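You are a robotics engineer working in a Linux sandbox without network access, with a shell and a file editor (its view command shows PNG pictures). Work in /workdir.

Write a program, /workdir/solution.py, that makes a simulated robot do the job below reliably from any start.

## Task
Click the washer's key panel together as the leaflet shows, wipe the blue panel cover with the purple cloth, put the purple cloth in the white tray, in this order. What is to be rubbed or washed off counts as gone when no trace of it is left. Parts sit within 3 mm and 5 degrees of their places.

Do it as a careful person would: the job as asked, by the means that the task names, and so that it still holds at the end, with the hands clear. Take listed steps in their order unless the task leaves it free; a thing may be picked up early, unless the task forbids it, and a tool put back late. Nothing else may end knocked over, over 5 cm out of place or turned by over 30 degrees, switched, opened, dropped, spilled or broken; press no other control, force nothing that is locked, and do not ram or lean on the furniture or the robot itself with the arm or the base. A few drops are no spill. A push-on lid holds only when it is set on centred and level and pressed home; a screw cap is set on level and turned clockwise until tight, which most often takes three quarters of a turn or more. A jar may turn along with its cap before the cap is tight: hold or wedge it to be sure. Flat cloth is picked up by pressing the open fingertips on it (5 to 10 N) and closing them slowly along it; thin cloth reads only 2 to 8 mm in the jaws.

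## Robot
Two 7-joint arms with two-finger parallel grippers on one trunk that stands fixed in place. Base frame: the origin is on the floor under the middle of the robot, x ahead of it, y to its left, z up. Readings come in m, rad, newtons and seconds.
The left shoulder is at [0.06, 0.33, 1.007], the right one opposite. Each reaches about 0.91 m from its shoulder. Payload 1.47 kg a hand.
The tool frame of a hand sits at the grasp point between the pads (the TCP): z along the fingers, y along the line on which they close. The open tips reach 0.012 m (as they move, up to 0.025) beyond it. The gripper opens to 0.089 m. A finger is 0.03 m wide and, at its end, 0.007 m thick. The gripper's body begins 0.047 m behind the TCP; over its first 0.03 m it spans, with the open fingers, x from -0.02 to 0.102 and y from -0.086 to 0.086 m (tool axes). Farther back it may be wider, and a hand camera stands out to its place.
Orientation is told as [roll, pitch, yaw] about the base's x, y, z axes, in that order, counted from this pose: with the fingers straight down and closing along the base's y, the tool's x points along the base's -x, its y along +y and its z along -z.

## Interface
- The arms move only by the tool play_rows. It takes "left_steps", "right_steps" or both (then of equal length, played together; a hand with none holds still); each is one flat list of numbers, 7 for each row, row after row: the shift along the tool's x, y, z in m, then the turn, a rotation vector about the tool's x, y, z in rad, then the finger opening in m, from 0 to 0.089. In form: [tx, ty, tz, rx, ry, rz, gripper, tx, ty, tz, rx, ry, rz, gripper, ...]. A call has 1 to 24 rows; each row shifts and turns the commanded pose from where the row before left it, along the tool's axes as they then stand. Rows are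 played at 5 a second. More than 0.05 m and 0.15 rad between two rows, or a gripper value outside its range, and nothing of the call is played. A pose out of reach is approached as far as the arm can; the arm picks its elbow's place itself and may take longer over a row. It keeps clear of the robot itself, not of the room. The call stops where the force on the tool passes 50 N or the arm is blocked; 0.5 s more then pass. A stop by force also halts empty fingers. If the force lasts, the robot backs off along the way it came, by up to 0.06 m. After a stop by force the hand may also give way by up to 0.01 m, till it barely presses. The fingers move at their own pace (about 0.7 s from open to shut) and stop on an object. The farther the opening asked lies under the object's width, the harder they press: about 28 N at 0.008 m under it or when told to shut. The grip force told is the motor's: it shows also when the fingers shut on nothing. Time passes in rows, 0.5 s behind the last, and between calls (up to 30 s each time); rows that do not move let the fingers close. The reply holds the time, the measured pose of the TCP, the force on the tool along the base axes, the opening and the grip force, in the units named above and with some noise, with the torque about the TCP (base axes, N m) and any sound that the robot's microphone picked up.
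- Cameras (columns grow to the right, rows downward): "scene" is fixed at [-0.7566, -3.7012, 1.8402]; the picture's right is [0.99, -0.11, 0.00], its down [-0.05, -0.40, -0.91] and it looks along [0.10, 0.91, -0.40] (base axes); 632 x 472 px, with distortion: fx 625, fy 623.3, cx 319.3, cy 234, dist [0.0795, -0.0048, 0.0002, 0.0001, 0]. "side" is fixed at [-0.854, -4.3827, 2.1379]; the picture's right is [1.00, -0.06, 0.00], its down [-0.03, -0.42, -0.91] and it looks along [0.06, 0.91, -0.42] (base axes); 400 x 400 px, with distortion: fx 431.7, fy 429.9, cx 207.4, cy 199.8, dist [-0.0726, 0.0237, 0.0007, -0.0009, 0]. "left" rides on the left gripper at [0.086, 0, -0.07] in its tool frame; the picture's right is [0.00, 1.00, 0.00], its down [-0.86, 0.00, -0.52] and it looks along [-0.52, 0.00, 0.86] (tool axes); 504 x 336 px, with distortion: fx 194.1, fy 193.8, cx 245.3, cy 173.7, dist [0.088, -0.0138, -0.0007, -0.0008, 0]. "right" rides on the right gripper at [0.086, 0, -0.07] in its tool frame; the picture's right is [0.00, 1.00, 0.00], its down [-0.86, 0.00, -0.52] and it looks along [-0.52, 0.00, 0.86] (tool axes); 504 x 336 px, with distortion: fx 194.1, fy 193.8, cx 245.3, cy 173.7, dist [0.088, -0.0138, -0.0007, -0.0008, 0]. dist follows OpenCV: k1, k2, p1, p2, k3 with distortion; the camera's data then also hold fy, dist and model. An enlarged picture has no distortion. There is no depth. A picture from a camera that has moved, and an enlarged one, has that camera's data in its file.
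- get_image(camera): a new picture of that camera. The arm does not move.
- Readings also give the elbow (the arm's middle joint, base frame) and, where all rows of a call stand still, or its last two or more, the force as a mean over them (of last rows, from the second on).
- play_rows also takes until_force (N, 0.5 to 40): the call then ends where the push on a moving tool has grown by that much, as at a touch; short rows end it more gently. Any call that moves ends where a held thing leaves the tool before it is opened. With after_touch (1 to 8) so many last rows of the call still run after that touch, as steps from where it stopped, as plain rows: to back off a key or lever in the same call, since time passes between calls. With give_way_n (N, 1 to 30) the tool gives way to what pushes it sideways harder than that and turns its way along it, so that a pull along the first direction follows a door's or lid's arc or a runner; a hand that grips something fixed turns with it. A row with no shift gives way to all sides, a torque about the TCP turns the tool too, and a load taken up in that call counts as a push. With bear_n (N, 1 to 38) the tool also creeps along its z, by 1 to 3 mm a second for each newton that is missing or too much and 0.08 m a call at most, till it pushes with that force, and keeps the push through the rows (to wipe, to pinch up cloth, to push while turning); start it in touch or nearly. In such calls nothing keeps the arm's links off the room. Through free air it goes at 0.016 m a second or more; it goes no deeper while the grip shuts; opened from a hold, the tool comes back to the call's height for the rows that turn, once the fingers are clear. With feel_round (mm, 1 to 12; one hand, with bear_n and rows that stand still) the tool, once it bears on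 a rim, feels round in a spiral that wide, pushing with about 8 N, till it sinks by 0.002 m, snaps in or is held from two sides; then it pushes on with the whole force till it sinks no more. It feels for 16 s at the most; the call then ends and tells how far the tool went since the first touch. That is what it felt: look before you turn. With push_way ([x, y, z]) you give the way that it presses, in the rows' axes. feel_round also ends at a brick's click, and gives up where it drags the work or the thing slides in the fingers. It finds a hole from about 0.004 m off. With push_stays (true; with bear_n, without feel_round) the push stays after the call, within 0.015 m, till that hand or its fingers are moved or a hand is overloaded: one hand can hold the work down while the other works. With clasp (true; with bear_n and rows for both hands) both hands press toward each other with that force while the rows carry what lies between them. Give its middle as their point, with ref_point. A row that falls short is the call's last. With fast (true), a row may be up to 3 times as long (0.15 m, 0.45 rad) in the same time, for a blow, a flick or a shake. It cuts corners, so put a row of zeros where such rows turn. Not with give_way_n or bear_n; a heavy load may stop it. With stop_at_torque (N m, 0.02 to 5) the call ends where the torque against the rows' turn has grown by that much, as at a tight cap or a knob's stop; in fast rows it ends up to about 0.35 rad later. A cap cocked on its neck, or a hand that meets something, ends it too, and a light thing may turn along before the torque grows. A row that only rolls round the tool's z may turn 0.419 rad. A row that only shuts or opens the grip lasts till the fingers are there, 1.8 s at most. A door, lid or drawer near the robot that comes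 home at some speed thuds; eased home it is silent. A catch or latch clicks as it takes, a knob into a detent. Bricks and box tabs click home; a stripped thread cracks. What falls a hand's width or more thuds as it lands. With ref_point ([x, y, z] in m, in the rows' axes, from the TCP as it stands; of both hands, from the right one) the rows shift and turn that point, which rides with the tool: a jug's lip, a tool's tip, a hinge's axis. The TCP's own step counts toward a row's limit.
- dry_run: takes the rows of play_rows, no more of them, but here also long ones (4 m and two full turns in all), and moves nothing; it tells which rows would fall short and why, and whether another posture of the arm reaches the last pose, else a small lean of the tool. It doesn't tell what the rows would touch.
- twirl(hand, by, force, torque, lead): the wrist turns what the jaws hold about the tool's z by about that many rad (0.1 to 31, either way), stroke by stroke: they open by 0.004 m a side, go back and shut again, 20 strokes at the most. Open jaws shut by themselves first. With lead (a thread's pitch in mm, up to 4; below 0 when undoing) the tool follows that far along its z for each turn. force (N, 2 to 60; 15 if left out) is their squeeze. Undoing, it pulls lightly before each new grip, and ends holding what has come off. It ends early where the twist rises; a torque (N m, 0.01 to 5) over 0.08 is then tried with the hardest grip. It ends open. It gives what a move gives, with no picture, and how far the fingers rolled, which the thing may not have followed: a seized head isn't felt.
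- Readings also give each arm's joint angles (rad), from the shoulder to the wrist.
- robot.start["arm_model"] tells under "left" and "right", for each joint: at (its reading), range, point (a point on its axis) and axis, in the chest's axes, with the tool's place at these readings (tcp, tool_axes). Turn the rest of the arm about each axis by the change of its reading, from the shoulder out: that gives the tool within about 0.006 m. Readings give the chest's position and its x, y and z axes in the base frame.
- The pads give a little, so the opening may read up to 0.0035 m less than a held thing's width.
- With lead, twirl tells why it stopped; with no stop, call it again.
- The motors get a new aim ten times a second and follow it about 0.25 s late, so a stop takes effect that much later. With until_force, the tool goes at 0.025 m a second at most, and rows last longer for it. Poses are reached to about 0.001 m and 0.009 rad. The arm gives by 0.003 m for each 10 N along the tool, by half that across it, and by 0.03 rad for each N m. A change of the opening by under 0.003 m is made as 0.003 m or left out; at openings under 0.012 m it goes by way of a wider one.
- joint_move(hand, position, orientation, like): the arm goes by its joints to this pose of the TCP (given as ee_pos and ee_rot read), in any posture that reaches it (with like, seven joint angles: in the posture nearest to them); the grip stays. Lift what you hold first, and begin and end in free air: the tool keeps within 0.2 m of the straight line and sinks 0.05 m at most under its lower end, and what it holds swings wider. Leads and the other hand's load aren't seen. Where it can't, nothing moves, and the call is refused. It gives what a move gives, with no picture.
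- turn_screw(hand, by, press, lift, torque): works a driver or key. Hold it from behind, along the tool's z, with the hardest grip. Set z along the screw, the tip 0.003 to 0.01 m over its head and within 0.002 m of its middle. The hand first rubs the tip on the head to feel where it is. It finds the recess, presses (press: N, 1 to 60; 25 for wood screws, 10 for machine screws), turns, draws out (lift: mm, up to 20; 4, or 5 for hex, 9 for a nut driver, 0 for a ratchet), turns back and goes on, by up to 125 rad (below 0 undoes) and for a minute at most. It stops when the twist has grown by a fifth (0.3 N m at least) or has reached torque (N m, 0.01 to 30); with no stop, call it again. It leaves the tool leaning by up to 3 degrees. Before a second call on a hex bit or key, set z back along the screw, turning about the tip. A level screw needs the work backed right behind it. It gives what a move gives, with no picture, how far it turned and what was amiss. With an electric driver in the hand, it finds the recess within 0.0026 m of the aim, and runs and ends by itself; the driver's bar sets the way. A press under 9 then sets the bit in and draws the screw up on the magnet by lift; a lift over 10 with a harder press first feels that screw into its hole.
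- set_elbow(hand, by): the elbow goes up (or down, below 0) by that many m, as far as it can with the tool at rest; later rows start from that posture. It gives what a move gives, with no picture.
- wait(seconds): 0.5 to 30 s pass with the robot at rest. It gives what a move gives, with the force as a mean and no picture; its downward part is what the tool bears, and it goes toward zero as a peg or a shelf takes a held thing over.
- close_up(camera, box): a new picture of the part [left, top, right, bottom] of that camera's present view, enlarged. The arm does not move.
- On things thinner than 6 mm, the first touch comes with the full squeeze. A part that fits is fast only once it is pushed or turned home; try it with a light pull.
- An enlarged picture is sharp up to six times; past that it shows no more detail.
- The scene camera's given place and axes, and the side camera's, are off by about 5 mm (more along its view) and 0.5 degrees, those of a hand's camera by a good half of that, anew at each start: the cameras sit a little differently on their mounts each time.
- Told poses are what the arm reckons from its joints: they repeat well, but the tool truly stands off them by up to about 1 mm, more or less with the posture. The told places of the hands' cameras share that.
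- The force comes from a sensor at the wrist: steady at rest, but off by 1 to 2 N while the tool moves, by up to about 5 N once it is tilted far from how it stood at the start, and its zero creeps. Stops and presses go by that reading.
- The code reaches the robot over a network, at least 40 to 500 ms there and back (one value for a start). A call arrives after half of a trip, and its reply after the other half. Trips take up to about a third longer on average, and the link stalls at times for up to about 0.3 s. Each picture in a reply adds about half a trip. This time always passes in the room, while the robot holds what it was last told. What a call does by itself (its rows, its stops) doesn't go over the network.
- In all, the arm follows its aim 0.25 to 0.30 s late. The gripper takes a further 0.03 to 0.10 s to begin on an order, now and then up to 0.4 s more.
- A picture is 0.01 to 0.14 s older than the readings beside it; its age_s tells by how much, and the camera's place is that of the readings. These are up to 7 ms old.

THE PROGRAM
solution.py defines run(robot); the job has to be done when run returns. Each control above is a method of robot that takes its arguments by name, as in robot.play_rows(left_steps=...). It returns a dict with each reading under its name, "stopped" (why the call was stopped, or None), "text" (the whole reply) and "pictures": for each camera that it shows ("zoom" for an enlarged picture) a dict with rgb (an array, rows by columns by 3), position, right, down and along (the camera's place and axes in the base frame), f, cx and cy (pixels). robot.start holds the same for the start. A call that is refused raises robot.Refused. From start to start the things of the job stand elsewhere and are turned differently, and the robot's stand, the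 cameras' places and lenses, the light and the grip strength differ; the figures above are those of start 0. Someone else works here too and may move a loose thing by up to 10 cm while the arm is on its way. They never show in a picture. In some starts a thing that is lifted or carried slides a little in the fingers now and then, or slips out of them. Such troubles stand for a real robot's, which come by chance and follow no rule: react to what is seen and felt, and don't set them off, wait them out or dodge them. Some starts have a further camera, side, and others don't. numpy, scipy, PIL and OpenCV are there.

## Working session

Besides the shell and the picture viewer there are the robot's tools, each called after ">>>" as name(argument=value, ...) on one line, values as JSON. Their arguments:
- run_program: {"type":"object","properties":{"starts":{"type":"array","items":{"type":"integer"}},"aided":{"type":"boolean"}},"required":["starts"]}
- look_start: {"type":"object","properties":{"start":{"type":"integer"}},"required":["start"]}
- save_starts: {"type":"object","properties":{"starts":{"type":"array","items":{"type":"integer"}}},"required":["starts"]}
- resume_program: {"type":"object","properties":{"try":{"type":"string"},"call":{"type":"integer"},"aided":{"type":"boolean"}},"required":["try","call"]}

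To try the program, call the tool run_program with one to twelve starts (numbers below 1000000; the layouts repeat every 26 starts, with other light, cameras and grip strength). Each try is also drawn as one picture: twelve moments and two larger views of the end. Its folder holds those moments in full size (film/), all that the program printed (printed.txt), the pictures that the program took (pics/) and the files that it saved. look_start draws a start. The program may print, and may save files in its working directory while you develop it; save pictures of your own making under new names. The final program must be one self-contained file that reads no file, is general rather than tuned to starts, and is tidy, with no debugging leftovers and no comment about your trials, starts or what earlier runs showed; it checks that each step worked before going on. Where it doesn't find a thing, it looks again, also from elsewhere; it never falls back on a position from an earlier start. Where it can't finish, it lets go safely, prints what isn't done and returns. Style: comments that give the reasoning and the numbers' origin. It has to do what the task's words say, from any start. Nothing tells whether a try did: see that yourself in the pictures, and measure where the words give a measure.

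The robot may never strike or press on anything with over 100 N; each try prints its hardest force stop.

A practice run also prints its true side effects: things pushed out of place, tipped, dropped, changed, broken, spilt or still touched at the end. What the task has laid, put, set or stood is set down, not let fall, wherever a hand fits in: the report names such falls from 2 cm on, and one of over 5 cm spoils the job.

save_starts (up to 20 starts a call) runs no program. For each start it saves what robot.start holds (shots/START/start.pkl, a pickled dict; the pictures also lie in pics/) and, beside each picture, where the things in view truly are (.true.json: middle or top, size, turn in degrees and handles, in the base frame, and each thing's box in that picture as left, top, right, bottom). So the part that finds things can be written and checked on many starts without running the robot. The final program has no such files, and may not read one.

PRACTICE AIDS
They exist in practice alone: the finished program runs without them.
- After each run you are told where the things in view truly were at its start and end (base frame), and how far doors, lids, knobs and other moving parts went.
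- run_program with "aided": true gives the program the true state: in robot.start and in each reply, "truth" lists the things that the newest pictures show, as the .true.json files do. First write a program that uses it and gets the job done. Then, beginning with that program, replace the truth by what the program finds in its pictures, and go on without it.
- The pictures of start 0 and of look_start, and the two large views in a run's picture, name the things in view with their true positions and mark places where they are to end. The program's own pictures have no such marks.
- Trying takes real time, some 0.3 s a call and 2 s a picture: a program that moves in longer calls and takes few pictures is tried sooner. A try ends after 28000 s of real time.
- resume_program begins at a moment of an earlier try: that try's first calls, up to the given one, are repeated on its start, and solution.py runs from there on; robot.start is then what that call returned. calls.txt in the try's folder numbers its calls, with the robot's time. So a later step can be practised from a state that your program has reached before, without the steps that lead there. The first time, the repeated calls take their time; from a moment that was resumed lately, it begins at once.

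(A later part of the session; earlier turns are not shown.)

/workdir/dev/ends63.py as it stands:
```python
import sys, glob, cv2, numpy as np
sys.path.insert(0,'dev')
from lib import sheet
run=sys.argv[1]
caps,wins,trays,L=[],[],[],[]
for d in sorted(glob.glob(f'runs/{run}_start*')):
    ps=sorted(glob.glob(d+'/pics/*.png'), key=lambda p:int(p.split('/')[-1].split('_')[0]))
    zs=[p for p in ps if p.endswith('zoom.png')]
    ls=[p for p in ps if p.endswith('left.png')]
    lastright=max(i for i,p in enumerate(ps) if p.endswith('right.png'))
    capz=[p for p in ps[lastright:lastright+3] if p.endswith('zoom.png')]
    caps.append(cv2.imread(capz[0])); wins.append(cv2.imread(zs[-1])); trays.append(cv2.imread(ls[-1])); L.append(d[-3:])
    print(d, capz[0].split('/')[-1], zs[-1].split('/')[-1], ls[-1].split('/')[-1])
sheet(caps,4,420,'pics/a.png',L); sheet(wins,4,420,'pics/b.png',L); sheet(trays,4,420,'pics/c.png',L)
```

```bash
cd /workdir; md5sum solution.py; python3 dev/ends63.py 069 >/dev/null; python3 - <<'E'
import cv2, numpy as np
a,b,c=[cv2.imread(f'/workdir/pics/{k}.png') for k in 'abc']
cv2.imwrite('/workdir/pics/d.png', np.vstack([cv2.resize(x,None,fx=.8,fy=.8,interpolation=cv2.INTER_AREA) for x in (a,b,c)]))
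E
grep -H "^  " runs/069_*/printed.txt | sed 's/runs.069_start//; s/.printed.txt//' | grep -v upright
```

```text
63f0999b68567a0b1c801e1aa33306d7  solution.py
135:  the jaws did not close on the black display
135:  the black display slipped out of the fingers
136:  the jaws did not close on the cap
138:  the jaws did not close on the cap
139:  the jaws did not close on the black display
140:  the display lay beside its header and had to be slid on
142:  the jaws did not close on the black display
144:  the black display slipped out of the fingers
144:  the cap slipped out of the fingers
144:  the cap slipped out of the fingers
144:  the jaws did not close on the cap
144:  the cap slipped out of the fingers
145:  the cap slipped out of the fingers
```

View /workdir/pics/d.png

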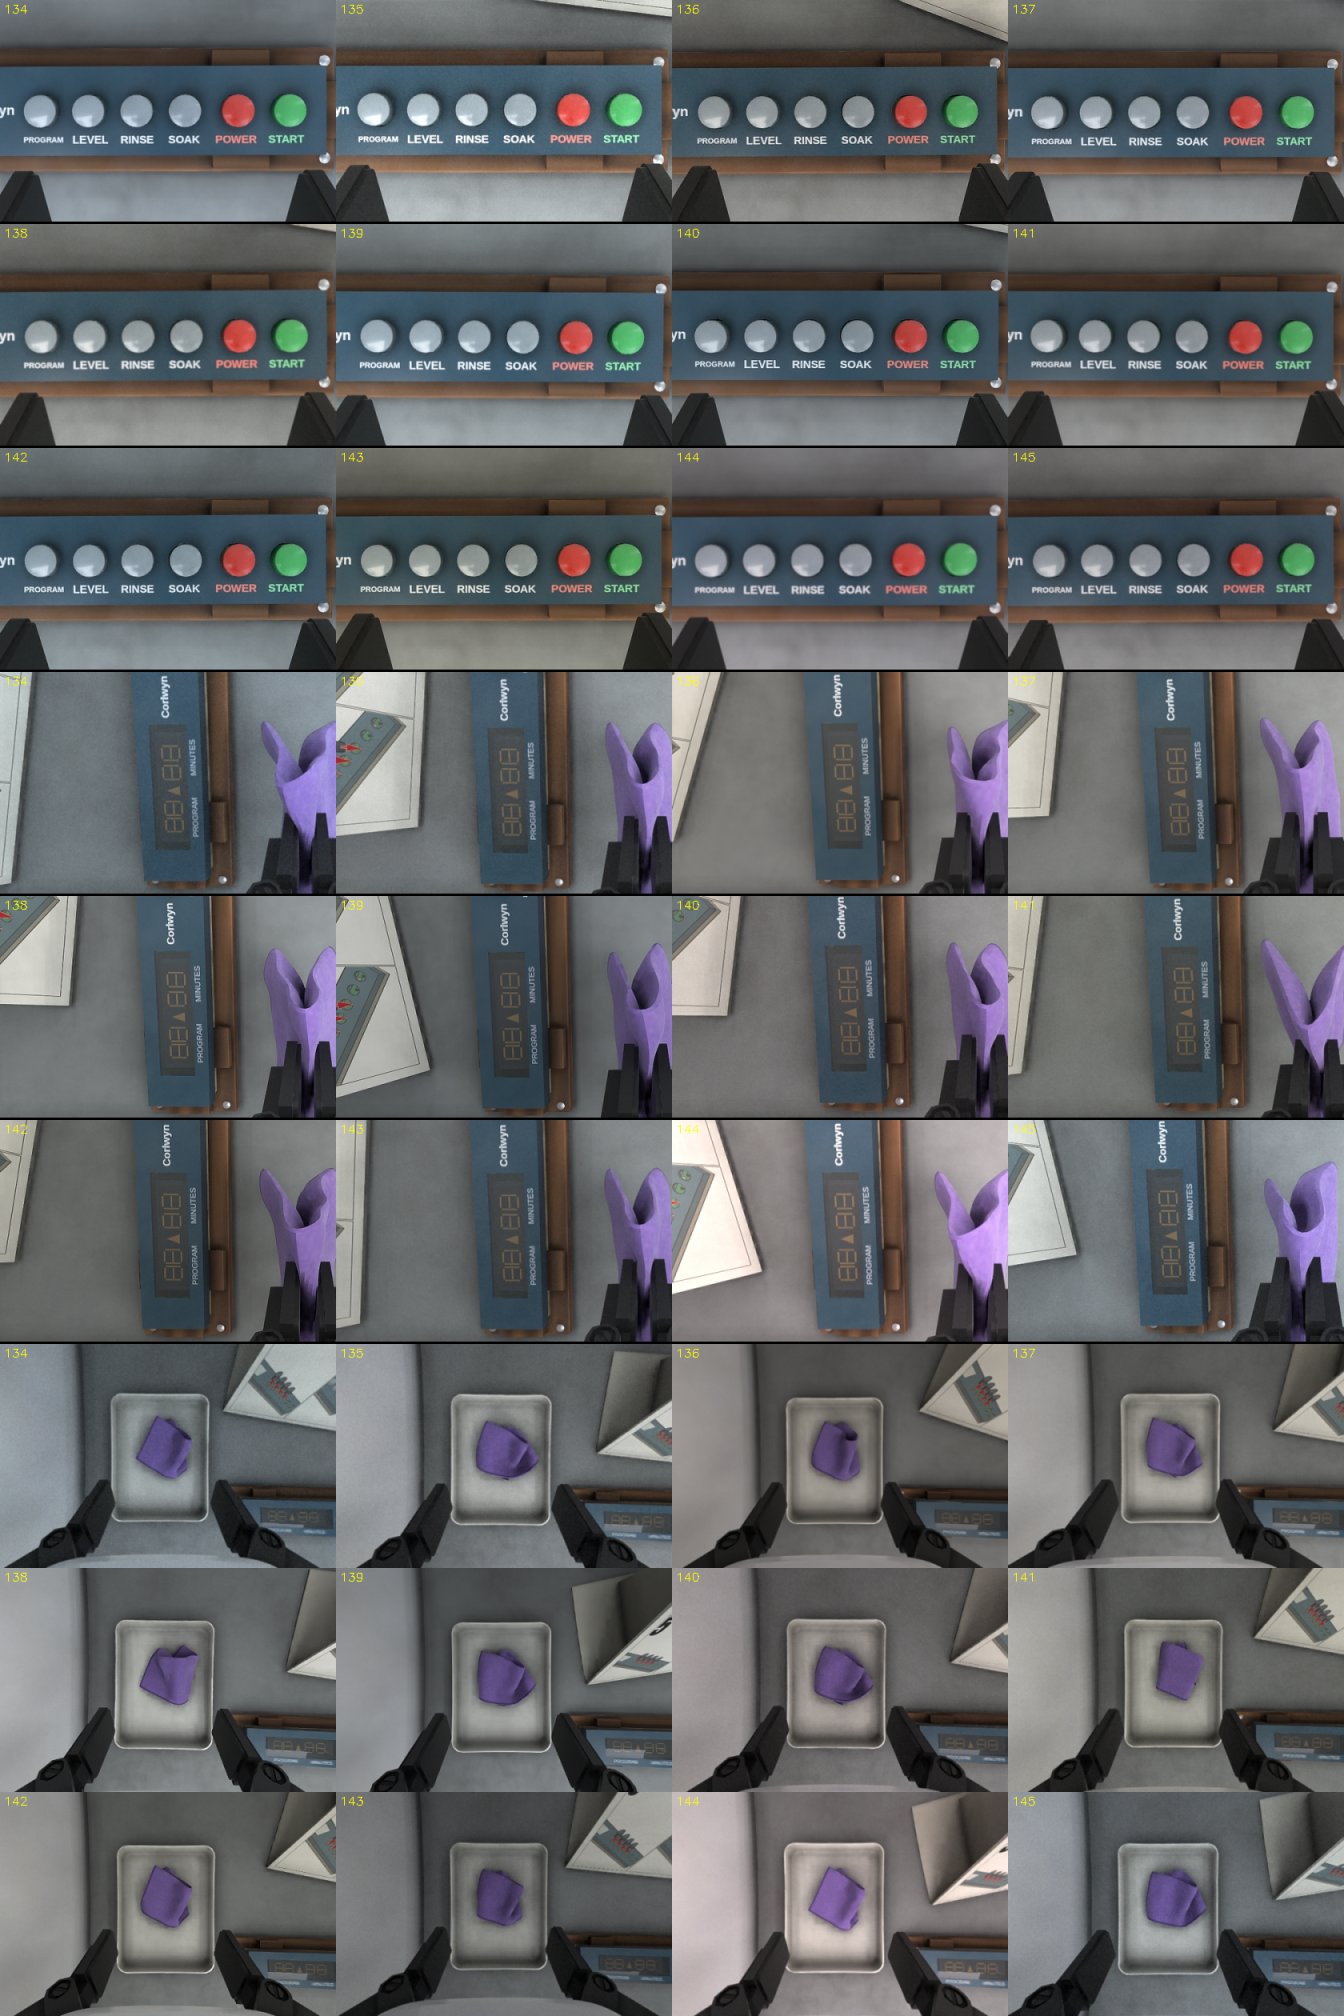

